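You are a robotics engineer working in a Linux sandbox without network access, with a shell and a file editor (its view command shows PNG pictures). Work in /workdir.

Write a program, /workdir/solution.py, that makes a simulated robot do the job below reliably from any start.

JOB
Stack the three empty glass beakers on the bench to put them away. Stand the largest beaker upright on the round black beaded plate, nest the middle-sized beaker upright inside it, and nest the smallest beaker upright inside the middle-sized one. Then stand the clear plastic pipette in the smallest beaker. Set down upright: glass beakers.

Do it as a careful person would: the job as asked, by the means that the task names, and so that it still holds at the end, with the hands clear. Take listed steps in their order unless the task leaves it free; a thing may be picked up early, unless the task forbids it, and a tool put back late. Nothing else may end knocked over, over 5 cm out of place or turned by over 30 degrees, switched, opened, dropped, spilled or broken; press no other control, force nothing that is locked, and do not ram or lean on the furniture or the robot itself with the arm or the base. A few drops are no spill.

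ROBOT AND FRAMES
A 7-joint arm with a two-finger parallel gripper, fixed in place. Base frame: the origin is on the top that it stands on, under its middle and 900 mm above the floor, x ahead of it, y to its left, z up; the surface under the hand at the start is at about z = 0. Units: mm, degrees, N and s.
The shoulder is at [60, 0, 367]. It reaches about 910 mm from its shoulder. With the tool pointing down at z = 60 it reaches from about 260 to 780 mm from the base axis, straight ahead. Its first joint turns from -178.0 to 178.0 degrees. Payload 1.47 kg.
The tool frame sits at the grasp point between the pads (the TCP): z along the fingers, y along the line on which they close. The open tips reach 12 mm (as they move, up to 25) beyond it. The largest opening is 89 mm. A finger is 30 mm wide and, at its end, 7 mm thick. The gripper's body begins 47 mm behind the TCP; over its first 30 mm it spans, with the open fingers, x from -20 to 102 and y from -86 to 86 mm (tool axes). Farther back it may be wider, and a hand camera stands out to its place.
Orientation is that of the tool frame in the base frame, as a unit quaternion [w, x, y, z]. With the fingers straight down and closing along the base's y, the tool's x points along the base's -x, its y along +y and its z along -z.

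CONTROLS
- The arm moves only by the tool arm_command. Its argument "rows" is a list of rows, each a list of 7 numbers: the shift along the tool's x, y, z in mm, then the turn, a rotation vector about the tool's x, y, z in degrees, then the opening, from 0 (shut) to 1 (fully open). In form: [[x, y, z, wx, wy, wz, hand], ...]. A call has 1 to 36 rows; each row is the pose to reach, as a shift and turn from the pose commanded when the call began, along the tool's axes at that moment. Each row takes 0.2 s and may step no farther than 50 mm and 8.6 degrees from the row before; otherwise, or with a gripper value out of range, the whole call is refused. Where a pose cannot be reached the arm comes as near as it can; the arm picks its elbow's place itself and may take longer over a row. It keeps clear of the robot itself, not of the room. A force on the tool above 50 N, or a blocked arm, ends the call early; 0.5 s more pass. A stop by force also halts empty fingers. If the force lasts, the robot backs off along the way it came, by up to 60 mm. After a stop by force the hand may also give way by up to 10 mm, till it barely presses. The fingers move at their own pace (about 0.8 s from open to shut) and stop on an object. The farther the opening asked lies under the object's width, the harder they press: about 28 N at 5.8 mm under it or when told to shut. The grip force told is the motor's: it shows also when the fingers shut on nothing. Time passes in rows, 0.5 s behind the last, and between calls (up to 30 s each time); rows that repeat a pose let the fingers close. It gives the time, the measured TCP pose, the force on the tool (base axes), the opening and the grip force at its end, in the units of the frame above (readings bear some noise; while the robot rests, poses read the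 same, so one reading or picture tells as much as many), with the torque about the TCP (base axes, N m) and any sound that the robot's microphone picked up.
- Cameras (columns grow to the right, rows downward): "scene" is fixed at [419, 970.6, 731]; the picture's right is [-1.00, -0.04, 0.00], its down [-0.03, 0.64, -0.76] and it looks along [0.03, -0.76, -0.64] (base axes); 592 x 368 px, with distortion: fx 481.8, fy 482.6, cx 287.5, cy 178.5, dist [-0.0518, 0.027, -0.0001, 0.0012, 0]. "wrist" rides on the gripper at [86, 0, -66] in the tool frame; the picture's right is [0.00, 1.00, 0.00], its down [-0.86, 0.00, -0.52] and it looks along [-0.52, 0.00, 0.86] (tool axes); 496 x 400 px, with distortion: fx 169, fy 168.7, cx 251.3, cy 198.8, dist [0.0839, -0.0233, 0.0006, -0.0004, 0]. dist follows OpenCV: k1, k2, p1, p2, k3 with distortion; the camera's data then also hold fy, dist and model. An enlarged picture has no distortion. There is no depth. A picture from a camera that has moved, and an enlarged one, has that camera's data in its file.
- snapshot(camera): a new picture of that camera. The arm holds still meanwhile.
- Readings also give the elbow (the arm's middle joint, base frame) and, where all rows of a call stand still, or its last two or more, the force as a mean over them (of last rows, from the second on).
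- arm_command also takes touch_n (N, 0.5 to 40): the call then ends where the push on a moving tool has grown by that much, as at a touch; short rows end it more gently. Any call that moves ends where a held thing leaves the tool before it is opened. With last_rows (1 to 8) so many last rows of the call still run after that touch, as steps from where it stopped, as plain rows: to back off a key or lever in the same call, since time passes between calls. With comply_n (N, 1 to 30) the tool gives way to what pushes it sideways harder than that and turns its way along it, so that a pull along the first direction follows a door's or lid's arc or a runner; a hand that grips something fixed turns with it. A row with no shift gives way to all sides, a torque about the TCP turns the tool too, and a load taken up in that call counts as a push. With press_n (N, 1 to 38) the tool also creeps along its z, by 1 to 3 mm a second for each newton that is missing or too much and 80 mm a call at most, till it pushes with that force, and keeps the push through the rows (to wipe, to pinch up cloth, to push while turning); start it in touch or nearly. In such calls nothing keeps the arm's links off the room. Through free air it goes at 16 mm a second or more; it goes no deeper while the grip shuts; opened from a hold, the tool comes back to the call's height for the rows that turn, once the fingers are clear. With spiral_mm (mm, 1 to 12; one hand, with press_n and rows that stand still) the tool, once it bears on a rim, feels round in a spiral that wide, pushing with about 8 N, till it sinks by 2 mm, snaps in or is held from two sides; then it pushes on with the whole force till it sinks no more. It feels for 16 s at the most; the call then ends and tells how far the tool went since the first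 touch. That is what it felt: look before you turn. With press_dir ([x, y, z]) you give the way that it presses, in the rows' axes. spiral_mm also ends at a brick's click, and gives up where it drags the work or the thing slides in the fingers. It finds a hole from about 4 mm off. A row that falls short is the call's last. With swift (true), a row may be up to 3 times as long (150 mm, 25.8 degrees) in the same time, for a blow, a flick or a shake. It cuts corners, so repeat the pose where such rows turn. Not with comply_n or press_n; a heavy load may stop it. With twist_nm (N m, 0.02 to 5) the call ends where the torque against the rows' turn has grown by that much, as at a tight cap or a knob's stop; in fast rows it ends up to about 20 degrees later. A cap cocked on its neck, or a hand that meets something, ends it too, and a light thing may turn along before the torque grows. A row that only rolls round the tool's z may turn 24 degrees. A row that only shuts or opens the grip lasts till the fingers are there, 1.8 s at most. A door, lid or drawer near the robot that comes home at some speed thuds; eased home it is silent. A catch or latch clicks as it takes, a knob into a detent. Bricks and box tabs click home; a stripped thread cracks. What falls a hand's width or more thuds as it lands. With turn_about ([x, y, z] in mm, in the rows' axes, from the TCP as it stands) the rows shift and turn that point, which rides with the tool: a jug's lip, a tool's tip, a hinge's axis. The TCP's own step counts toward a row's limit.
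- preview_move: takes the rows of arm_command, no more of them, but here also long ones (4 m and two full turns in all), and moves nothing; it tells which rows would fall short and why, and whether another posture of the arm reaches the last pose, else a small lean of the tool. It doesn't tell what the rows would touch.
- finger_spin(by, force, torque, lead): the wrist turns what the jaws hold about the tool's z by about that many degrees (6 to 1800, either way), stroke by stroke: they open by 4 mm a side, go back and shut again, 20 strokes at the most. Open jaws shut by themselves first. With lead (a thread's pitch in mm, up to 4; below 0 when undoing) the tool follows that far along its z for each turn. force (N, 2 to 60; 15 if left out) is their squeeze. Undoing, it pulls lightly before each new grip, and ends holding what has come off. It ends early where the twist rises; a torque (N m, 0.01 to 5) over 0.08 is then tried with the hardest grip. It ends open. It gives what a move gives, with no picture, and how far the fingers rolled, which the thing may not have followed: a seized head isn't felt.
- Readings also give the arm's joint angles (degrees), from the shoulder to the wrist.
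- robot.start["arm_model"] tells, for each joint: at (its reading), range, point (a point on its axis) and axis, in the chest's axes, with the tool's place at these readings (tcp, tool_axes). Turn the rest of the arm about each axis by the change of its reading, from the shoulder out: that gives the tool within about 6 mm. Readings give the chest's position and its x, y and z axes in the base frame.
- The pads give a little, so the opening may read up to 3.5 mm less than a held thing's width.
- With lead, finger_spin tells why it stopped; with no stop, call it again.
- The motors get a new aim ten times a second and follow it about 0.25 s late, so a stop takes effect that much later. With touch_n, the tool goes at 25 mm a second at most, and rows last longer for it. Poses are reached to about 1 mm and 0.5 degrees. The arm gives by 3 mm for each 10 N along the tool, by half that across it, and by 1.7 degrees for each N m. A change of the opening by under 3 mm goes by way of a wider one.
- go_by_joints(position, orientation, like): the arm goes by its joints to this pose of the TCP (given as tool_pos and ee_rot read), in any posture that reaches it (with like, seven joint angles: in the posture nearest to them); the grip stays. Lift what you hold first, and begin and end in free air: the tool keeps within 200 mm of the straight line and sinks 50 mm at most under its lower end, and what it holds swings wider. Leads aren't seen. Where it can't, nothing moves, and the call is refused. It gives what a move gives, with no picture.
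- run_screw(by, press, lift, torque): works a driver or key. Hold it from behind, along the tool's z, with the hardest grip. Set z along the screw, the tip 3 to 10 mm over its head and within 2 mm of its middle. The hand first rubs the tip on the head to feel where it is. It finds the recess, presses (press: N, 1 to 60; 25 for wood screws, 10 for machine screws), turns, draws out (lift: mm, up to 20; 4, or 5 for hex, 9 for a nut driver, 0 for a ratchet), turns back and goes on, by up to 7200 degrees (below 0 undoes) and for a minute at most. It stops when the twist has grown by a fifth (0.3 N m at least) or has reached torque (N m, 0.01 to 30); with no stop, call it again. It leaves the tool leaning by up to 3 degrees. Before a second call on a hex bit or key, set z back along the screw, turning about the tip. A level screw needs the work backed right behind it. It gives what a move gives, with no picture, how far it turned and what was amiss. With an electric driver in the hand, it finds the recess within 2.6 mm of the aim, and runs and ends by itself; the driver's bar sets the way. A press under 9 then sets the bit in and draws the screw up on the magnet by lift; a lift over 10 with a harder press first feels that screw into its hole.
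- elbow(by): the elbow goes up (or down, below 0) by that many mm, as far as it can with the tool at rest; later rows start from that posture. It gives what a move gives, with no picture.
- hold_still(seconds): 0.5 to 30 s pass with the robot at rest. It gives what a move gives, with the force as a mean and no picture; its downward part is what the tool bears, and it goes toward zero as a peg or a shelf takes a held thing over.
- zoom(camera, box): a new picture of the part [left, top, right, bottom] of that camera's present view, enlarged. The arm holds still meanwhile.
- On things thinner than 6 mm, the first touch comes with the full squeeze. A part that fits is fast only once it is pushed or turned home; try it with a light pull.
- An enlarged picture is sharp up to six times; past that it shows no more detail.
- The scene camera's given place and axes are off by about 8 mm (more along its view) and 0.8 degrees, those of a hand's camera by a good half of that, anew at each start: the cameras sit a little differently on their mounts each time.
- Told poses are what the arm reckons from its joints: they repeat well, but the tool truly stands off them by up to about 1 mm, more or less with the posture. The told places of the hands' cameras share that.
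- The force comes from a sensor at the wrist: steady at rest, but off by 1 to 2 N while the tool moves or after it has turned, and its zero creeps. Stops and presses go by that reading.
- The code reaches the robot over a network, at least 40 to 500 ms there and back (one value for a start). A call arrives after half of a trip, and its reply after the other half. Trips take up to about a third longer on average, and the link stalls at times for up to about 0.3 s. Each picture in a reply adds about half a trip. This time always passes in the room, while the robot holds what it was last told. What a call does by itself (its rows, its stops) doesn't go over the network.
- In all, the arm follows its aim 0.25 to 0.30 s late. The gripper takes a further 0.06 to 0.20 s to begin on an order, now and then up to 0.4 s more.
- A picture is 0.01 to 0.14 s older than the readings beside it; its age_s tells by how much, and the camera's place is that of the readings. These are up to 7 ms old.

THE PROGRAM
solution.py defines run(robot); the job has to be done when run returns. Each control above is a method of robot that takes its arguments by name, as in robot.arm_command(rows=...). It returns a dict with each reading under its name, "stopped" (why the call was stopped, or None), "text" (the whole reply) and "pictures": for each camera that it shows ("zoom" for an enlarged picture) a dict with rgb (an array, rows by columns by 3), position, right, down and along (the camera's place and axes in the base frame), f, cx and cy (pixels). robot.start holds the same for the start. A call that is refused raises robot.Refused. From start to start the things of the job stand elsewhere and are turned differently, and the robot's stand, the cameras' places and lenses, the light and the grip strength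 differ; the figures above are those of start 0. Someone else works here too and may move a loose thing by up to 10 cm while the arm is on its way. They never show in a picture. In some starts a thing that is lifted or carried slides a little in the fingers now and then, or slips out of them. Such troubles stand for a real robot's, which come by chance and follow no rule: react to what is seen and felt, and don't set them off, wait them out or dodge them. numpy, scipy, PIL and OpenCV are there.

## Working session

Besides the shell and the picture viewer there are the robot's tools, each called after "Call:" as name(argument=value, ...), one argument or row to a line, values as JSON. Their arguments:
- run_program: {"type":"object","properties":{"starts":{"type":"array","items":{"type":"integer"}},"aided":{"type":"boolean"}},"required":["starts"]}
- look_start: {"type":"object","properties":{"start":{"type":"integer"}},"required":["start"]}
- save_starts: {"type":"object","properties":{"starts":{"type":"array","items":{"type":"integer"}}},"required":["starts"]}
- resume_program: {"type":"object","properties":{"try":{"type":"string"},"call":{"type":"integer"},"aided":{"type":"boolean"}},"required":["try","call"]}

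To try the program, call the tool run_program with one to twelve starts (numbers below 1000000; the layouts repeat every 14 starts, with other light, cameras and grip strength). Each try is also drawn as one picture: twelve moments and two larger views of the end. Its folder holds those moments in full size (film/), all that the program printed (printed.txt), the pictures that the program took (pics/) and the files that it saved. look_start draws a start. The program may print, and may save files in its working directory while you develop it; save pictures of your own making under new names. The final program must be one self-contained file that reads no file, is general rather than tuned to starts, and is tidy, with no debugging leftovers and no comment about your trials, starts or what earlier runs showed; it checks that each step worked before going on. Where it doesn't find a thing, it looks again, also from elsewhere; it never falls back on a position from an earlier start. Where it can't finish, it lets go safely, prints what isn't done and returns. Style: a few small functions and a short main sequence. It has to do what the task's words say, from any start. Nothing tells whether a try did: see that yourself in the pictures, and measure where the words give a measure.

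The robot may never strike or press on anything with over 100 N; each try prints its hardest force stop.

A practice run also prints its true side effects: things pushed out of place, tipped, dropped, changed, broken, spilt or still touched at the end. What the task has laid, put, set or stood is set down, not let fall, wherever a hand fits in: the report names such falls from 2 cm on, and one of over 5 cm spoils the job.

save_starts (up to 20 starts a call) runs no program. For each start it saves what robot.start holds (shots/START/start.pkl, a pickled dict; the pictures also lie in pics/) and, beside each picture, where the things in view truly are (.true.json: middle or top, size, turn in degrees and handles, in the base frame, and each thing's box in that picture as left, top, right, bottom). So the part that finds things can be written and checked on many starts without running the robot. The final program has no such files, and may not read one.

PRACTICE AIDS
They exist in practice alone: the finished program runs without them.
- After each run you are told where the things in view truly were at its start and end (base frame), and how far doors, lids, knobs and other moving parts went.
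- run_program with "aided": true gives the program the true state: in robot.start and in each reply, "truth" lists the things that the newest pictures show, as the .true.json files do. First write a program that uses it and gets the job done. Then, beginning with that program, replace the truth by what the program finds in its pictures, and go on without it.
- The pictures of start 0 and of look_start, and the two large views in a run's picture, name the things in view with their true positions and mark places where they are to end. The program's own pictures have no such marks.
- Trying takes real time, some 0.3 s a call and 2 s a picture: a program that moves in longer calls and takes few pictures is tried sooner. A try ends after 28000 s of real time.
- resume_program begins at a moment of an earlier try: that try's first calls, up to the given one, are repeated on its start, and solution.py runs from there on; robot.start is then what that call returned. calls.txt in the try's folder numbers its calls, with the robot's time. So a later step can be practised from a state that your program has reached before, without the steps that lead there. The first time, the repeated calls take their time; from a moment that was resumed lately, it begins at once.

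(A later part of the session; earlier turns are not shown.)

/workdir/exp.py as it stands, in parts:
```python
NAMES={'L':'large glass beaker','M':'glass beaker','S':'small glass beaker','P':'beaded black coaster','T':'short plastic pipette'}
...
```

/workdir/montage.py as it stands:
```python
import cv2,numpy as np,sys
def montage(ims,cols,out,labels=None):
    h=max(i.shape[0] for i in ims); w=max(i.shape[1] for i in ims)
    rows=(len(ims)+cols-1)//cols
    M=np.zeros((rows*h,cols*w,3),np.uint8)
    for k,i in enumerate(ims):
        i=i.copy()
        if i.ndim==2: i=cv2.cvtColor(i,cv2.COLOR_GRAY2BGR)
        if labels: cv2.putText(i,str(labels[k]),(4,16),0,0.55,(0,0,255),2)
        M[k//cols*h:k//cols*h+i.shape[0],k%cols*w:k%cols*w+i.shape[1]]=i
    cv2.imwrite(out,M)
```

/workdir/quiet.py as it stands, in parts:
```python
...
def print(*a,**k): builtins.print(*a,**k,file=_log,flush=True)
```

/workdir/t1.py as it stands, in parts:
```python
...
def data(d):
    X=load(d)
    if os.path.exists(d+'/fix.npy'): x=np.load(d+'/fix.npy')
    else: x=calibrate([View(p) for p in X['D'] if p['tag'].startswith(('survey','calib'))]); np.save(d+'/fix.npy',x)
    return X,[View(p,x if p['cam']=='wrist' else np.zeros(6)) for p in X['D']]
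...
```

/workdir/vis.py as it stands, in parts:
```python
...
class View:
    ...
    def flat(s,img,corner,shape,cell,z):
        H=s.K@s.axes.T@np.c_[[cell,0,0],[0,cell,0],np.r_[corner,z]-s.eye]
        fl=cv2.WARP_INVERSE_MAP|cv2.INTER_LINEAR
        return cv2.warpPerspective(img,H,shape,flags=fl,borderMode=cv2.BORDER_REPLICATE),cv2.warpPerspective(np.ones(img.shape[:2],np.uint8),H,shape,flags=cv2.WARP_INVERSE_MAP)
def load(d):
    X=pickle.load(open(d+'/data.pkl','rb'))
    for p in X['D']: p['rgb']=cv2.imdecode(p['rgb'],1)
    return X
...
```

View /workdir/v/a.png

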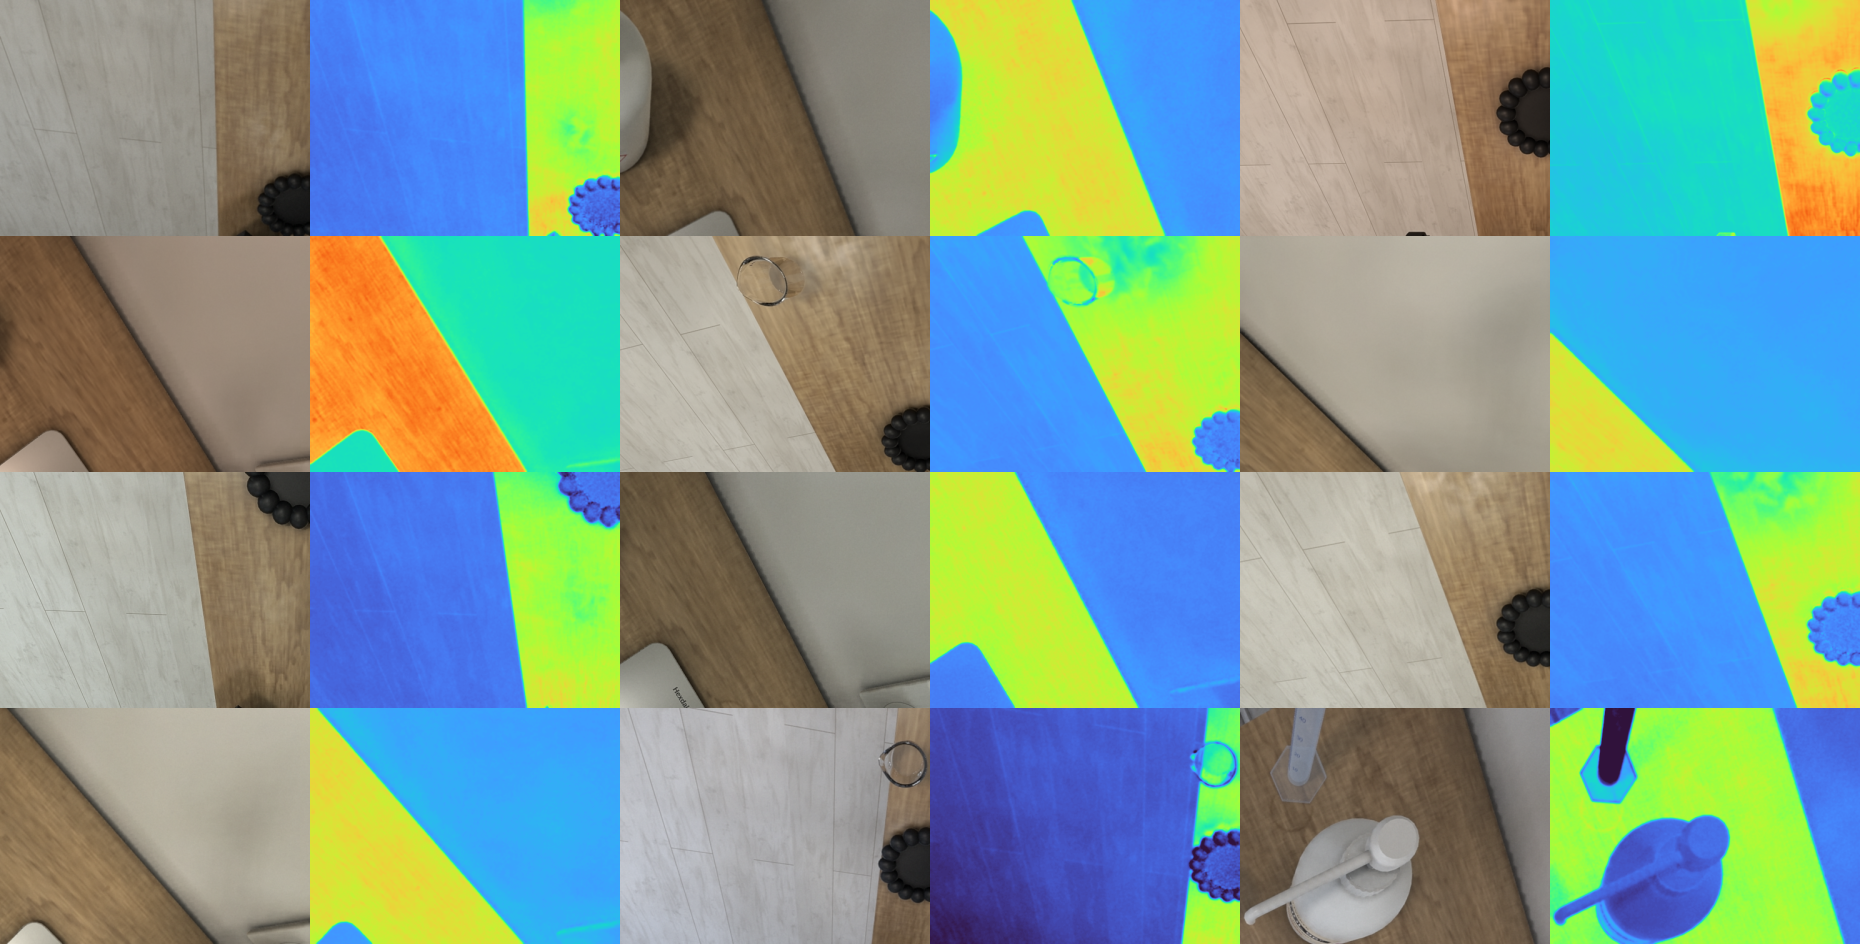

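```bash
cd /workdir; ls; echo ------; cat base.py; echo ------; cat vis.py
```

```text
aided.py
base.py
bench.py
exp.py
mont.py
montage.py
pics
quiet.py
runs
shots
solution.py
start0
t1.py
t2.py
t3.py
t4.py
v
vis.py
------
import numpy as np, cv2, pickle, os
from scipy.spatial.transform import Rotation as Rot
OPEN=88.9
def unit(v): v=np.asarray(v,float); return v/np.linalg.norm(v)
def frame(heading, lean=0.0):
    """Tool pointing down, camera on the side away from heading, fingers leaning toward heading."""
    return Rot.from_euler('z',heading,degrees=True)*Rot.from_euler('y',-lean,degrees=True)*Rot.from_euler('x',180,degrees=True)
class Arm:
    def __init__(s,robot):
        s.r=robot; s.last=robot.start; s.hand=robot.start['width']/OPEN; s.truth={}; s.take(robot.start); s.hand=min(1,s.hand)
    def take(s,rep):
        for t in (rep.get('truth') or []):
            s.truth[t['name']]=t
        if 'tool_pos' in rep:
            s.last=rep; s.p=np.array(rep['tool_pos'],float); q=rep['ee_rot']; s.R=Rot.from_quat([q[1],q[2],q[3],q[0]])
        return rep
    def rows(s,p,R,step,turn,hand):
        d=s.R.inv().apply(np.asarray(p,float)-s.p); w=(s.R.inv()*R).as_rotvec(degrees=True)
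        n=int(max(1,np.ceil(np.linalg.norm(d)/step),np.ceil(np.linalg.norm(w)/turn)))
        return [[*(d*k/n),*(w*k/n),hand] for k in range(1,n+1)]
    def move(s,p,R=None,step=35,turn=7,**kw):
        R=s.R if R is None else R
        while True:
            rows=s.rows(p,R,step,turn,s.hand)
            rep=s.take(s.r.arm_command(rows=[[float(x) for x in r] for r in rows[:36]],**kw))
            if rep['stopped'] or len(rows)<=36: return rep
    def jump(s,p,R,roll=0):
        q=R.as_quat(); h=head(p)
        return s.take(s.r.go_by_joints(position=[float(x) for x in p],orientation=[float(q[3]),*map(float,q[:3])],like=[h,10,0,100,0,70,roll]))
    def grip(s,w,n=1):
        s.hand=float(np.clip(w/OPEN,0,1))
        return s.take(s.r.arm_command(rows=[[0,0,0,0,0,0,s.hand]]*n))
    def zoom_at(s,cam,pic,P,half):
        u=project(pic,np.array([P]))[0]
        H,W=pic['rgb'].shape[:2]; hw=half*1.3
        x=float(np.clip(u[0],hw,W-hw)); y=float(np.clip(u[1],half,H-half))
        return s.r.zoom(camera=cam,box=[max(0,x-hw),max(0,y-half),min(W,x+hw),min(H,y+half)])
def project(c,P):
    D=np.asarray(P,float)-c['position']
    z=D@c['along']; x=D@c['right']/z; y=D@c['down']/z
    if c.get('dist') is not None:
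        k1,k2,p1,p2,k3=c['dist']; r2=x*x+y*y; g=1+r2*(k1+r2*(k2+r2*k3))
        x,y=x*g+2*p1*x*y+p2*(r2+2*x*x), y*g+p1*(r2+2*y*y)+2*p2*x*y
    return np.stack([c['f']*x+c['cx'],c.get('fy',c['f'])*y+c['cy']],-1)
def head(p): return float(np.degrees(np.arctan2(p[1],p[0]-60)))
def brief(tag,r):
    print(tag,*[r.get(k) for k in ('clock','tool_pos','wrist_force','torque','width','grip_force')],(r['stopped'] or '')[:60])
from scipy.optimize import least_squares
def fk(m,q):
    p,R=np.array(m['tcp'],float),np.array(m['tool_axes']).T
    for c,ax,d in list(zip(m['point'],m['axis'],np.radians(q-np.array(m['at']))))[::-1]:
        T=cv2.Rodrigues(np.array(ax)*d)[0]; p=c+T@(p-c); R=T@R
    return p+[0,0,367],R
def ik(m,p,R):
    h=head(p); x=R.apply([1,0,0]); roll=(h-np.degrees(np.arctan2(x[1],x[0]))+180)%360-180
    lo,hi=np.array(m['range']).T; lo=lo+4; hi=hi-4; lo[3]=30
    M=R.as_matrix()
    def res(q):
        pp,RR=fk(m,q); return np.r_[pp-p,200*(RR-M).ravel(),0.02*q[2],0.005*q[4]]
    s=least_squares(res,np.clip([h,20,0,100,0,50,roll],lo,hi),bounds=(lo,hi))
    return s.x,np.linalg.norm(s.fun[:12])
def pol(r,h,z): return np.array([60+r*np.cos(np.radians(h)),r*np.sin(np.radians(h)),z])
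def jump(a,p,R):
    q,e=ik(a.r.start['arm_model'],np.array(p,float),R); w=R.as_quat()
    rep=a.take(a.r.go_by_joints(position=[float(x) for x in p],orientation=[float(w[3]),*map(float,w[:3])],like=[float(x) for x in q]))
    print('jump',np.round(p),q.round(),round(e,1),rep['joint angles'],rep['clock'])
    return rep
------
import numpy as np, cv2, pickle, glob, time
from scipy.optimize import least_squares
from scipy.spatial.transform import Rotation as Rot
from montage import montage
NAMES={'L':'large glass beaker','M':'glass beaker','S':'small glass beaker','P':'beaded black coaster','T':'short plastic pipette'}
class View:
    def __init__(s,pic,fix=np.zeros(6)):
        s.rgb=pic['rgb']; s.tag=pic.get('tag'); s.pic=pic
        s.K=np.array([[pic['f'],0,pic['cx']],[0,pic['f'],pic['cy']],[0,0,1]])
        s.told=np.array(pic['position']),Rot.from_matrix(np.c_[pic['right'],pic['down'],pic['along']]).as_matrix()
        s.correct(fix)
    def correct(s,fix):
        p,A=s.told; s.eye=p+A@fix[:3]; s.axes=A@Rot.from_rotvec(fix[3:],degrees=True).as_matrix(); return s
    def pixels(s,P):
        u=(np.asarray(P)-s.eye)@s.axes@s.K.T
        return u[...,:2]/np.maximum(u[...,2:],1e-3)
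    def ground(s,u,z=0):
        d=np.c_[u,np.ones(len(u))]@np.linalg.inv(s.K).T@s.axes.T
        return (s.eye+d*((z-s.eye[2])/np.minimum(d[:,2:],-1e-3)))[:,:2]
    def flat(s,img,corner,shape,cell,z):
        H=s.K@s.axes.T@np.c_[[cell,0,0],[0,cell,0],np.r_[corner,z]-s.eye]
        fl=cv2.WARP_INVERSE_MAP|cv2.INTER_LINEAR
        return cv2.warpPerspective(img,H,shape,flags=fl,borderMode=cv2.BORDER_REPLICATE),cv2.warpPerspective(np.ones(img.shape[:2],np.uint8),H,shape,flags=cv2.WARP_INVERSE_MAP)
def load(d):
    X=pickle.load(open(d+'/data.pkl','rb'))
    for p in X['D']: p['rgb']=cv2.imdecode(p['rgb'],1)
    return X
def features(v,cell=0.8):
    h,w=v.rgb.shape[:2]; G=v.ground(np.array([[0,0],[w,0],[0,h],[w,h]]))
    lo=np.maximum(G.min(0),v.eye[:2]-450); hi=np.minimum(G.max(0),v.eye[:2]+450)
    if (hi-lo<50).any(): return np.zeros((0,2)),np.zeros((0,2)),None
    g,m=v.flat(cv2.cvtColor(v.rgb,cv2.COLOR_RGB2GRAY),lo,tuple(((hi-lo)/cell).astype(int)),cell,0)
    g=g.astype(np.float32); g=np.clip(128+600*(g/(cv2.GaussianBlur(g,(0,0),12)+1)-1),0,255).astype(np.uint8)
    sift=cv2.SIFT_create(1500); k=sift.detect(g,cv2.erode(m,np.ones((15,15))))
    for x in k: x.angle=0
    k,d=sift.compute(g,k)
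    P=lo+cell*np.array([x.pt for x in k]).reshape(-1,2)
    return P,v.pixels(np.c_[P,np.zeros(len(P))]),d
def calibrate(views,verbose=False):
    F=[features(v) for v in views]; pairs=[]
    for i in range(len(views)):
        for j in range(i):
            if F[i][2] is None or F[j][2] is None or np.allclose(views[i].eye,views[j].eye,atol=5): continue
            near=(np.linalg.norm(F[i][0][:,None]-F[j][0],axis=2)<30).astype(np.uint8)
            m=[(a[0].queryIdx,a[0].trainIdx) for a in cv2.BFMatcher().knnMatch(F[i][2],F[j][2],2,near) if len(a)==2 and a[0].distance<0.65*a[1].distance]
            if len(m)>10: m=np.array(m); pairs.append((i,j,F[i][1][m[:,0]],F[j][1][m[:,1]]))
    def res(x):
        for v in views: v.correct(x)
        return np.concatenate([(views[i].ground(a)-views[j].ground(b)).ravel() for i,j,a,b in pairs]+[x*[.05,.05,.05,.5,.5,.5]])
    x=np.zeros(6)
    for sc in (5,1,0.5): x=least_squares(res,x,loss='cauchy',f_scale=sc).x
    r=res(x)[:-6].reshape(-1,2); n=np.linalg.norm(r,axis=1)
    if verbose: print('pairs',len(pairs),'matches',len(n),'inl',(n<1.5).sum(),'med',np.median(n).round(2),x.round(2))
    return x
if 0:
    for d in sorted(glob.glob('runs/008*')):
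        X=load(d); print(d)
        for sel in (('survey',),('calib',),('survey','calib')):
            t=time.time(); calibrate([View(p) for p in X['D'] if p['tag'].startswith(sel)],True); 
        print(time.time()-t)
RIM={'L':(35,94),'M':(26,72),'S':(22,59)}
def ring_kernels(r,cell,width):
    n=int((r+3*width)/cell)+1; y,x=np.mgrid[-n:n+1,-n:n+1]*cell
    k=np.exp(-.5*((np.hypot(x,y)-r)/width)**2); k/=k.sum(); t=2*np.arctan2(y,x)
    return [a.astype(np.float32) for a in (k,k*np.cos(t),k*np.sin(t))]
def ring_map(v,corner,shape,cell,r,z,width=1.0,sig=1.0,eps=2.,mode='g'):
    g=np.log(cv2.cvtColor(v.rgb,cv2.COLOR_RGB2GRAY).astype(np.float32)+20)
    g,m=v.flat(g,corner,shape,cell,z); m=cv2.erode(m,np.ones((7,7))).astype(np.float32)
    g=cv2.GaussianBlur(g,(0,0),sig)
    if mode=='g':
        gx,gy=cv2.Sobel(g,-1,1,0),cv2.Sobel(g,-1,0,1); e=gx*gx+gy*gy; a,b=gx*gx-gy*gy,2*gx*gy
    else:
        xx,yy,xy=cv2.Sobel(g,-1,2,0),cv2.Sobel(g,-1,0,2),cv2.Sobel(g,-1,1,1)
        e=xx*xx+yy*yy+2*xy*xy; a,b=(xx+yy)*(xx-yy),2*(xx+yy)*xy
    n=m/(e+eps*eps*np.median(e[m>0])+1e-9) if m.any() else m
    k,kc,ks=ring_kernels(r,cell,width); F=lambda i,k:cv2.filter2D(i,-1,k,borderType=cv2.BORDER_CONSTANT)
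    return F(a*n,kc)+F(b*n,ks),F(m,k)
```

```bash
cd /workdir; cat aided.py; echo ------; cat exp.py; echo -----; cat quiet.py; echo -----; cat t1.py; echo -----; cat t3.py; echo -----; cat t4.py; echo ----; cat bench.py; echo ----; cat mont.py
```

```text
NAMES={'L':'large glass beaker','M':'glass beaker','S':'small glass beaker','P':'beaded black coaster','T':'short plastic pipette'}
SIZE={'L':(72,95,41,7),'M':(54,73,20,11),'S':(46,60,12,17)}
def run(robot):
    a=Arm(robot); sc=robot.start['pictures']['scene']; T=a.truth
    def see(k,tag=''):
        n=NAMES[k]; old=T.pop(n,None)
        if old is not None:
            pic=robot.snapshot(camera='wrist'); a.take(pic)
            if n not in T: a.take(a.zoom_at('wrist',pic['pictures']['wrist'],old['centre'],50))
            if n not in T: a.take(a.zoom_at('scene',sc,old['centre'],50))
        else:
            for cam,W,H in (('scene',592,368),('wrist',496,400)):
                for i in range(9):
                    if n not in T: a.take(robot.zoom(camera=cam,box=[i%3*W/4,i//3*H/4,i%3*W/4+W/2,i//3*H/4+H/2]))
        if n not in T: T[n]=old; print('  not seen',k)
        t=T[n]; print(f'  {k} {tag}',a.last['clock'],t['centre'],t['tilt'],'rel',(a.R.inv().apply(t['centre']-a.p)).round(),'w',a.last['width'],a.last['wrist_force'])
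        return np.array(t['centre'],float)
    def mv(p,R=None,**kw):
        r=a.move(p,R,**kw)
        if r['stopped'] and 'touch_n' not in kw or 'sound' in r['text'] or 'heard' in r['text']: print('  !!',r['clock'],r['stopped'],[l for l in r['text'].split('\n') if 'sound' in l or 'heard' in l])
        return r
    h0=head(a.p); d=np.array([np.cos(np.radians(h0)),np.sin(np.radians(h0)),0])
    a.jump(np.array([60,0,350])+d*400,frame(h0,20))
    a.take(robot.snapshot(camera='wrist'))
    for k in NAMES: see(k,'first')
    def rad(c): return np.hypot(c[0]-60,c[1])
    def outside(k,lean):
        D,H=SIZE[k][:2]; c=see(k)
        a.grip(min(OPEN,D+20))
        for i in range(3):
            R=frame(head(c),lean); g=np.array([c[0],c[1],H-22]); z=R.apply([0,0,1])
            mv(g-z*90+[0,0,40],R); c2=see(k,'pre')
            if np.linalg.norm(c2-c)<3: break
            c=c2
        mv(g-z*60); brief('in',mv(g,touch_n=6)); see(k,'at'); brief('close',a.grip(D-10,2))
        mv(g-z*30+[0,0,10],step=10); see(k,'lift'); mv(g-z*60+[0,0,70],step=20); see(k,'lift2')
        return g[2]
    def put(k,xy,R,z):
        mv([xy[0],xy[1],a.p[2]],R,step=25); see(k,'over'); mv([xy[0],xy[1],z+12],step=20); see(k,'low')
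        brief('put',mv([xy[0],xy[1],z-6],touch_n=3)); a.grip(min(OPEN,SIZE[k][0]+20),2); mv(a.p-a.R.apply([0,0,80])+[0,0,20]); mv([a.p[0],a.p[1],220]); see(k,'done')
    c=see('L'); lean=0 if rad(c)<670 else 45
    z=outside('L',lean); P=see('P')
    put('L',P,frame(head(P)+(0 if rad(P)>450 or not lean else 80),lean),z+7)
    for k in 'MS':
        D,H,w,foot=SIZE[k]
        c=see(k)
        if rad(c)>680:
            z=outside(k,45)
            t=T[NAMES['T']]; an=np.radians(t['yaw']-87); u=np.array([np.cos(an),np.sin(an)]); v=np.array([-u[1],u[0]])
            cand=[np.array(t['centre'][:2])+u*x+v*y for x in range(200,440,10) for y in range(-30,200,10)]
            oth=[np.array(T[NAMES[j]]['centre'][:2]) for j in 'PS' if j!=k]
            cand=[q for q in cand if 480<rad(q)<650]
            q=max(cand,key=lambda q:min(np.linalg.norm(q-o) for o in oth))
            put(k,q,frame(head(q),45),z); c=see(k)
        a.grip(0)
        for i in range(3):
            mv([c[0],c[1],200],frame(head(c)+60)); mv([c[0],c[1],H+45]); c2=see(k,'pre')
            if np.linalg.norm(c2-c)<3: break
            c=c2
        brief('in',mv([c[0],c[1],H+2],touch_n=5)); brief('spread',a.grip(w,2))
        mv([c[0],c[1],H+25],step=10); see(k,'lift'); mv([c[0],c[1],H+125],step=20); see(k,'lift2')
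        P=see('L' if k=='M' else 'M')
        mv([P[0],P[1],H+125],frame(head(P)+60),step=25); see(k,'over')
        brief('put',mv([P[0],P[1],H+foot-4],touch_n=3)); see(k,'low'); a.grip(0); mv([P[0],P[1],220]); see(k,'done')
    c=see('T'); a.grip(32)
    for i in range(3):
        t=T[NAMES['T']]; an=t['yaw']-90; u=np.array([np.cos(np.radians(an)),np.sin(np.radians(an)),0])
        R=frame(an+180,30); g=c+u*52; g[2]=31; z=R.apply([0,0,1]); g=g-z*15; g[2]=31
        if i==0:
            roll=(head(g)-(an+180)+180)%360-180
            mv([a.p[0],a.p[1],280]); a.jump(g+[0,0,200],R,roll); print(a.last['joint angles'])
        mv(g+[0,0,60],R); c2=see('T','pre')
        if np.linalg.norm(c2-c)<3: break
        c=c2
    brief('down',mv(g-[0,0,3],touch_n=4)); brief('close',a.grip(0,2)); a.zoom_at('scene',sc,g,40)
    mv(g+[0,0,40],step=10); see('T','lift'); mv(g+[0,0,250]); see('T','lift2')
    tip=R.inv().apply(c-u*78-g); S=see('S')
    R2=frame(head(S)+90*np.sign(-roll),-32); uu=frame(head(S)+90*np.sign(-roll)).apply([1,0,0])
    mv(np.array([S[0],S[1],150])-R2.apply(tip),R2); print(a.last['joint angles']); see('T','over')
    ax=R2.apply(R.inv().apply(-u)); end=np.array([S[0],S[1],24])+uu*14
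    mv(np.array([S[0],S[1],90])-uu*12-R2.apply(tip)); a.zoom_at('scene',sc,S+[0,0,70],70)
    brief('put',mv(end-R2.apply(tip),touch_n=3)); see('T','low'); a.zoom_at('scene',sc,S+[0,0,70],70)
    a.grip(30,2); mv(a.p-a.R.apply([0,0,80]),step=15); see('T','done'); a.zoom_at('scene',sc,S+[0,0,70],70)
------
NAMES={'L':'large glass beaker','M':'glass beaker','S':'small glass beaker','P':'beaded black coaster','T':'short plastic pipette'}
def run(robot):
    a=Arm(robot); T=a.truth; D=[]; W=robot.start['pictures']['wrist']
    def keep(tag,rep,cam):
        a.take(rep); p=dict(list(rep['pictures'].values())[0]); p['rgb']=cv2.imencode('.png',p['rgb'])[1]
        p.update(tag=tag,cam=cam,tool=(a.p,a.R.as_matrix()),width=a.last['width']); D.append(p)
    def settle(): a.take(robot.hold_still(seconds=0.5))
    keep('scene',robot.zoom(camera='scene',box=[0,0,592,368]),'scene')
    P=np.array(T[NAMES['P']]['centre']); h0=head(P)
    st=[(-40,400,320,0,0),(0,400,320,0,0),(40,400,320,0,0),(15,640,320,0,20),(-10,640,320,0,20),(-35,640,320,0,20)]
    for k,(dh,r,z,yaw,lean) in enumerate(st):
        if k==0: jump(a,pol(r,h0+dh,z),frame(h0+dh+yaw,lean))
        else: a.move(pol(r,h0+dh,z),frame(h0+dh+yaw,lean),step=45,turn=8)
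        settle()
        for x in (68,238):
            for y in (0,85): keep(f'survey{k}',robot.zoom(camera='wrist',box=[x,y,x+190,y+145]),'wrist')
    for yaw in (-90,0,90):
        p=pol(450,h0-10,260); R=frame(h0-10+yaw)
        jump(a,p,R)
        settle(); keep('calib',robot.zoom(camera='wrist',box=[148,60,348,221]),'wrist')
    pickle.dump(dict(D=D,T=T,start=robot.start),open('data.pkl','wb'))
-----
import builtins
_log=open('log.txt','w')
def print(*a,**k): builtins.print(*a,**k,file=_log,flush=True)
-----
from vis import *
import os
def data(d):
    X=load(d)
    if os.path.exists(d+'/fix.npy'): x=np.load(d+'/fix.npy')
    else: x=calibrate([View(p) for p in X['D'] if p['tag'].startswith(('survey','calib'))]); np.save(d+'/fix.npy',x)
    return X,[View(p,x if p['cam']=='wrist' else np.zeros(6)) for p in X['D']]
if __name__=='__main__':
  ims=[]
  for d in sorted(glob.glob('runs/008*')):
    X,V=data(d); print(d)
    for v in V:
        if v.tag[0] in 'LMS':
            k=v.tag[0]; c=np.array(X['T'][NAMES[k]]['centre'][:2]); r,z=RIM[k]; cell=0.3; n=400; lo=c-n/2*cell; out=[]
            for mode in 'gh':
                best=None
                for dr in np.arange(-2,2.1,.5):
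                    s,cov=ring_map(v,lo,(n,n),cell,r+dr,z,0.7,1.5,2,mode); i=np.unravel_index(s.argmax(),s.shape)
                    if best is None or s.max()>best[0]: best=(round(float(s.max()),2),float(r+dr),(lo+cell*np.array(i[::-1])-c).round(1))
                out.append(best)
            print(' ',v.tag,*out[0],'|',*out[1])
            if v.tag[1]=='1':
                im=v.flat(v.rgb,lo,(n,n),cell,z)[0][...,::-1].copy(); cv2.circle(im,(n//2,n//2),int(r/cell),(0,255,0),1); ims.append(im[40:-40,40:-40])
  montage(ims,6,'v/a.png')
-----
from t1 import *
R0={'L':(36,94),'M':(27,72),'S':(23,59)}
def field(views,lo,shape,cell,z,sig=1.0,eps=2.):
    acc=np.zeros((3,shape[1],shape[0]),np.float32)
    for v in views:
        h,w=v.rgb.shape[:2]; G=(v.ground(np.array([[0,0],[w,0],[0,h],[w,h]]),z)-lo)/cell
        a=np.clip(G.min(0),0,shape).astype(int); b=np.clip(G.max(0),0,shape).astype(int)
        if (b-a<8).any(): continue
        g=np.log(cv2.cvtColor(v.rgb,cv2.COLOR_RGB2GRAY).astype(np.float32)+20)
        g,m=v.flat(g,lo+a*cell,tuple(b-a),cell,z); m=cv2.erode(m,np.ones((5,5)))
        if m.sum()<50: continue
        g=cv2.GaussianBlur(g,(0,0),sig)
        gx,gy=cv2.Sobel(g,-1,1,0),cv2.Sobel(g,-1,0,1); e=gx*gx+gy*gy
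        n=m/(e+eps*eps*np.median(e[m>0])+1e-9)
        acc[:,a[1]:b[1],a[0]:b[0]]+=[(gx*gx-gy*gy)*n,2*gx*gy*n,m]
    return acc
def kern(R,phi,cell,width,halo=0):
    n=int((1.2*R+5*width)/cell)+1; y,x=np.mgrid[-n:n+1,-n:n+1]*cell
    t=(np.arctan2(y,x)-phi+np.pi)%(2*np.pi)-np.pi
    d=np.hypot(x,y)-R*(1+0.2*np.exp(-.5*(t/0.37)**2))
    gy,gx=np.gradient(d); nrm=2*np.arctan2(gy,gx)
    k=np.exp(-.5*(d/width)**2); s=k.sum(); k=(k-halo*np.exp(-.5*(d/width-3)**2))/s
    return (k*np.cos(nrm)).astype(np.float32),(k*np.sin(nrm)).astype(np.float32)
def score(acc,R,cell,width,nphi,halo=0,prior=0):
    a,b=acc[:2]/(np.maximum(acc[2],1)+prior)
    F=lambda i,k:cv2.filter2D(i,-1,k,borderType=cv2.BORDER_CONSTANT)
    best=None
    for phi in np.arange(nphi)*2*np.pi/nphi:
        kc,ks=kern(R,phi,cell,width,halo); s=F(a,kc)+F(b,ks); best=s if best is None else np.maximum(best,s)
    return best
def peaks(s,lo,cell,n,rad=15):
    s=s.copy(); out=[]
    for _ in range(n):
        i=np.unravel_index(s.argmax(),s.shape); out.append((float(s[i]),lo+cell*np.array(i[::-1]))); cv2.circle(s,(int(i[1]),int(i[0])),int(rad/cell),-1,-1)
    return out
if __name__=='__main__':
  for d in sorted(glob.glob('runs/008*')):
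    X,V=data(d); print(d)
    S=[v for v in V if v.tag.startswith(('survey'))]
    for k in 'LMS':
        c=np.array(X['T'][NAMES[k]]['centre'][:2]); R,z=R0[k]
        if '24' in d and k=='S': c=np.array([499,92.])
        lo=np.array([-300,-900.]); t=time.time()
        acc=field(S,lo,(1300,1800),1.0,z,0.7,2)
        s=score(acc,R-1,1.0,1.2,8,0,1); pk=peaks(s,lo,1.0,4,40)
        print(' ',k,[(round(a,2),int(np.linalg.norm(p-c))) for a,p in pk],round(time.time()-t,1),end=' fine ')
        for v in V:
            if v.tag[0]==k:
                cell=0.3;n=400; lo=c-n/2*cell
                s=score(field([v],lo,(n,n),cell,z,1.0,2),R,cell,0.45,24,0.7); (a,p),(b,q)=peaks(s,lo,cell,2,8)
                print(f'{a:.2f}/{b:.2f}',(p-c).round(1),end=' ')
        print()
-----
from t3 import *
from bench import bench,rot
def warmth(rgb,sig=1.0):
    f=cv2.GaussianBlur(rgb.astype(np.float32),(0,0),sig)+8
    return np.log(f[...,0]/f[...,2])
if __name__=='__main__':
  ims=[]
  for d in sorted(glob.glob('runs/009*')):
    X,V=data(d); S=[v for v in V if v.tag!='scene']
    W=np.concatenate([warmth(v.rgb)[::4,::4].ravel() for v in S]); 
    print(d,np.percentile(W,[2,10,25,50,75,90]).round(2),np.load(d+'/fix.npy').round(1))
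    for v in (S[5],S[-5]):
        ims.append(cv2.resize(v.rgb[...,::-1],(310,236),interpolation=cv2.INTER_AREA))
        ims.append(cv2.resize(cv2.applyColorMap(np.clip((warmth(v.rgb)+.1)*255/1.0,0,255).astype(np.uint8),cv2.COLORMAP_TURBO),(310,236),interpolation=cv2.INTER_AREA))
  montage(ims,6,'v/a.png')
----
import json,numpy as np
def truth(s):
    T={}
    for c in ('wrist','scene'):
        for t in json.load(open(f'/workdir/shots/{s%14}/pics/000_{c}.true.json'))['things']: T[t['name']]=t
    return T
def bench(s):
    T=truth(s)
    if s%14==9: o=np.array([143.,-216.]); ang=-45-45+45
    if 'short plastic pipette' in T:
        p=T['short plastic pipette']; o=np.array(p['centre'][:2]); ang=p['yaw']-87
    else:
        b=T['magnetic stir bar']; ang=b['yaw']+70
        R=rot(ang); o=np.array(b['centre'][:2])-R@np.array([165,-31])
    return o,ang
def rot(a): a=np.radians(a); return np.array([[np.cos(a),-np.sin(a)],[np.sin(a),np.cos(a)]])
if __name__=='__main__':
  for s in range(14):
    o,ang=bench(s); T=truth(s); R=rot(ang)
    f=lambda p:tuple(int(round(x)) for x in R.T@(np.array(p[:2])-o))
    print(s,ang,o.round(),'shoulder',f([60,0]),*[(n[:5],f(T[n]['centre']),int(np.hypot(T[n]['centre'][0]-60,T[n]['centre'][1]))) for n in ('beaded black coaster','large glass beaker','glass beaker','small glass beaker')])
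  o,ang=bench(4);R=rot(ang)
  for n,p in dict(rod=[682,449],disp=[841,262],pump=[826,278],scale=[658,106],stir=[438,-42],bar=[416,147]).items(): print(n,R.T@(np.array(p)-o))
----
import sys,glob
from montage import *
d=sorted(glob.glob('runs/*'))[-1] if len(sys.argv)<2 or sys.argv[1]=='-' else sys.argv[1]
pat=sys.argv[2] if len(sys.argv)>2 else '*zoom*'
f=sorted(glob.glob(f'{d}/pics/{pat}.png'))
if len(sys.argv)>3: f=eval('f['+sys.argv[3]+']')
ims=[cv2.imread(x) for x in f]
montage(ims,3,'v/a.png',[x.split('/')[-1] for x in f]); print(d,len(f))
```

View /workdir/start0/pics/000_scene.png

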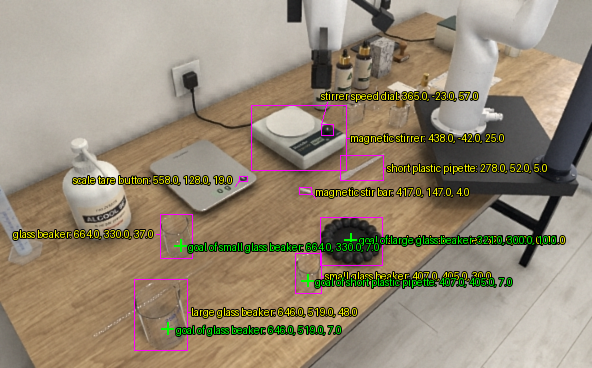

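View /workdir/start0/pics/000_wrist.png

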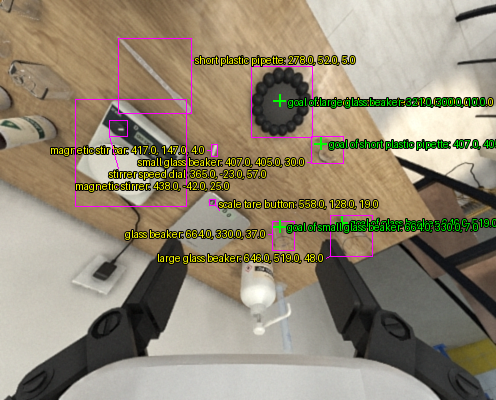

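```bash
cd /workdir; python3 bench.py; cat montage.py; python3 - <<'E'
import pickle,numpy as np
for s in range(20):
    st=pickle.load(open(f'shots/{s}/start.pkl','rb'))
    sc=st['pictures']['scene']
    print(s,st['tool_pos'],st['ee_rot'],np.round(sc['position']),np.round(sc['along'],2),round(sc['f']))
print(st.keys(), sc.keys())
E
```

```text
0 45.0 [278.  52.] shoulder (-191, 117) ('beade', (206, 145), 397) ('large', (590, 70), 782) ('glass', (470, -76), 688) ('small', (341, 158), 533)
1 45.0 [348. 123.] shoulder (-291, 117) ('beade', (205, 132), 495) ('large', (465, 108), 755) ('glass', (462, -139), 795) ('small', (337, 125), 627)
2 0.0 [ 233. -110.] shoulder (-173, 110) ('beade', (177, 165), 354) ('large', (646, 182), 822) ('glass', (593, -84), 790) ('small', (521, 40), 697)
3 45.0 [313.  87.] shoulder (-240, 117) ('beade', (-25, 144), 217) ('large', (496, -112), 771) ('glass', (578, 111), 818) ('small', (357, 97), 597)
4 45.0 [277.  52.] shoulder (-190, 117) ('beade', (174, 99), 364) ('large', (373, 43), 567) ('glass', (373, -62), 590) ('small', (243, -67), 470)
5 45.0 [313.  87.] shoulder (-240, 117) ('beade', (276, 143), 516) ('large', (531, 142), 771) ('glass', (466, -63), 729) ('small', (438, 206), 683)
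6 45.0 [242.  17.] shoulder (-141, 117) ('beade', (266, 192), 413) ('large', (672, 225), 819) ('glass', (231, -30), 399) ('small', (430, 221), 580)
7 0.0 [ 283. -160.] shoulder (-223, 160) ('beade', (143, 151), 366) ('large', (525, -97), 790) ('glass', (246, -28), 505) ('small', (600, 92), 825)
8 0.0 [ 183. -160.] shoulder (-123, 160) ('beade', (89, 111), 217) ('large', (507, 198), 631) ('glass', (644, -60), 797) ('small', (353, 210), 478)
9 -45.0 [  17. -242.] shoulder (-141, 202) ('beade', (151, 151), 296) ('large', (625, 76), 776) ('glass', (441, -245), 734) ('small', (383, 14), 557)
10 0.0 [ 183. -160.] shoulder (-123, 160) ('beade', (174, 210), 301) ('large', (615, -103), 783) ('glass', (321, -53), 492) ('small', (316, 252), 448)
11 0.0 [ 183. -160.] shoulder (-123, 160) ('beade', (249, 85), 379) ('large', (590, 146), 713) ('glass', (635, -113), 805) ('small', (391, 220), 517)
12 45.0 [348. 123.] shoulder (-291, 117) ('beade', (216, 139), 507) ('large', (466, -111), 790) ('glass', (406, 52), 699) ('small', (250, -35), 561)
13 45.0 [348. 123.] shoulder (-291, 117) ('beade', (244, 122), 534) ('large', (467, 96), 757) ('glass', (475, -106), 797) ('small', (442, 227), 740)
rod [567.09963851  -5.65685425]
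disp [ 547.30064864 -250.31580054]
pump [ 548.00775542 -228.39549032]
scale [ 307.59144982 -231.22391745]
stir [  47.37615434 -180.3122292 ]
bar [165.4629868  -31.11269837]
import cv2,numpy as np,sys
def montage(ims,cols,out,labels=None):
    h=max(i.shape[0] for i in ims); w=max(i.shape[1] for i in ims)
    rows=(len(ims)+cols-1)//cols
    M=np.zeros((rows*h,cols*w,3),np.uint8)
    for k,i in enumerate(ims):
        i=i.copy()
        if i.ndim==2: i=cv2.cvtColor(i,cv2.COLOR_GRAY2BGR)
        if labels: cv2.putText(i,str(labels[k]),(4,16),0,0.55,(0,0,255),2)
        M[k//cols*h:k//cols*h+i.shape[0],k%cols*w:k%cols*w+i.shape[1]]=i
    cv2.imwrite(out,M)
0 [395.3, 240.4, 359.4] [0.0, 0.0, 1.0, 0.0] [419. 971. 731.] [ 0.03 -0.76 -0.64] 482
1 [415.5, 335.8, 364.9] [0.0, 0.0, 1.0, 0.0] [-144.  477.  701.] [ 0.76 -0.21 -0.61] 400
2 [366.6, 137.6, 310.3] [0.0, 0.0, 1.0, 0.0] [974. 566. 690.] [-0.42 -0.68 -0.6 ] 482
3 [445.8, 36.9, 373.8] [0.0, 0.0, 1.0, -0.001] [-135.  806.  669.] [ 0.58 -0.64 -0.51] 398
4 [326.8, 388.9, 394.1] [0.001, 0.001, 1.0, 0.0] [511. 856. 589.] [-0.16 -0.84 -0.51] 482
5 [192.4, 394.7, 406.6] [0.0, 0.001, 1.0, 0.001] [-89. 730. 766.] [ 0.63 -0.46 -0.63] 482
6 [257.4, 438.1, 313.9] [0.0, -0.001, 1.0, 0.0] [759. 993. 688.] [-0.41 -0.68 -0.61] 375
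7 [266.6, -415.2, 401.3] [0.0, 0.0, 1.0, 0.0] [740. 537. 688.] [-0.25 -0.8  -0.54] 435
8 [458.0, 68.4, 404.0] [0.0, 0.001, 1.0, 0.0] [814. 524. 791.] [-0.29 -0.67 -0.68] 482
9 [364.5, -198.2, 324.6] [0.0, 0.0, 1.0, 0.001] [  646. -1178.  1128.] [-0.34  0.56 -0.76] 482
10 [310.6, -344.0, 359.3] [0.0, 0.0, 1.0, 0.0] [711. 546. 765.] [-0.29 -0.72 -0.63] 455
11 [346.8, -306.2, 404.2] [0.0, 0.0, 1.0, 0.0] [1048.  370.  709.] [-0.57 -0.58 -0.58] 437
12 [433.0, -34.7, 325.8] [0.0, 0.0, 1.0, -0.001] [750. 791. 768.] [-0.29 -0.65 -0.7 ] 441
13 [355.2, -42.5, 416.0] [0.0, -0.002, 1.0, -0.002] [-44. 747. 753.] [ 0.59 -0.51 -0.63] 477
14 [456.3, 75.6, 374.0] [-0.001, -0.001, 1.0, 0.0] [ 95. 932. 667.] [ 0.4  -0.75 -0.53] 482
15 [490.3, 3.0, 387.1] [0.0, 0.0, 1.0, -0.001] [166. 729. 818.] [ 0.4  -0.55 -0.73] 430
16 [383.5, 133.9, 382.9] [-0.001, 0.0, 1.0, 0.0] [1101. -328.  840.] [-0.52  0.39 -0.76] 361
17 [290.9, 241.4, 310.4] [0.0, 0.0, 1.0, 0.0] [1045.  601.  766.] [-0.65 -0.26 -0.72] 419
18 [448.6, -113.6, 364.4] [0.0, -0.001, 1.0, 0.0] [930. 302. 766.] [-0.63 -0.22 -0.75] 417
19 [358.5, 133.6, 342.7] [0.0, -0.001, 1.0, 0.0] [141. 699. 897.] [ 0.4  -0.43 -0.81] 482
dict_keys(['stopped', 'text', 'clock', 'tool_pos', 'ee_rot', 'wrist_force', 'torque', 'width', 'grip_force', 'joint angles', 'elbow', 'chest position', 'chest axes', 'pictures', 'arm_model']) dict_keys(['position', 'right', 'down', 'along', 'f', 'cx', 'cy', 'fy', 'dist', 'model', 'age_s', 'rgb'])
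```

```bash
cd /workdir; cat > t5.py <<'E'
from t4 import *
def mosaic(S,lo,shape,cell,z=0):
    acc=np.zeros((shape[1],shape[0],3),np.float32); best=np.full(acc.shape[:2],1e9,np.float32)
    yy,xx=np.mgrid[:shape[1],:shape[0]]; X=lo[0]+xx*cell; Y=lo[1]+yy*cell
    for v in S:
        g,m=v.flat(v.rgb,lo,shape,cell,z); d=np.hypot(X-v.eye[0],Y-v.eye[1]); d[m==0]=1e9
        u=d<best; acc[u]=g[u]; best[u]=d[u]
    return acc.astype(np.uint8)
if __name__=='__main__':
  ims=[]
  for d in sorted(glob.glob('runs/009*')):
    X,V=data(d); S=[v for v in V if v.tag.startswith('survey')]
    lo=np.array([-200,-900.]); cell=2.5
    im=mosaic(S,lo,(520,720),cell)[...,::-1].copy()
    for k in NAMES:
        c=np.array(X['T'][NAMES[k]]['centre'][:2]); cv2.circle(im,tuple(((c-lo)/cell).astype(int)),2,(0,0,255),-1)
    for v in S: cv2.circle(im,tuple(((v.eye[:2]-lo)/cell).astype(int)),3,(0,255,0),-1)
    ims.append(im[::-1]); print(d,S[0].rgb.shape,S[0].K[0,0])
  montage(ims,3,'v/a.png')
E
python3 t5.py
```

```text
runs/009_start17 (394, 496, 3) 469.3
runs/009_start21 (394, 496, 3) 469.3
runs/009_start22 (394, 496, 3) 469.3
runs/009_start26 (394, 496, 3) 469.3
runs/009_start37 (394, 496, 3) 469.3
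runs/009_start38 (394, 496, 3) 469.3
```

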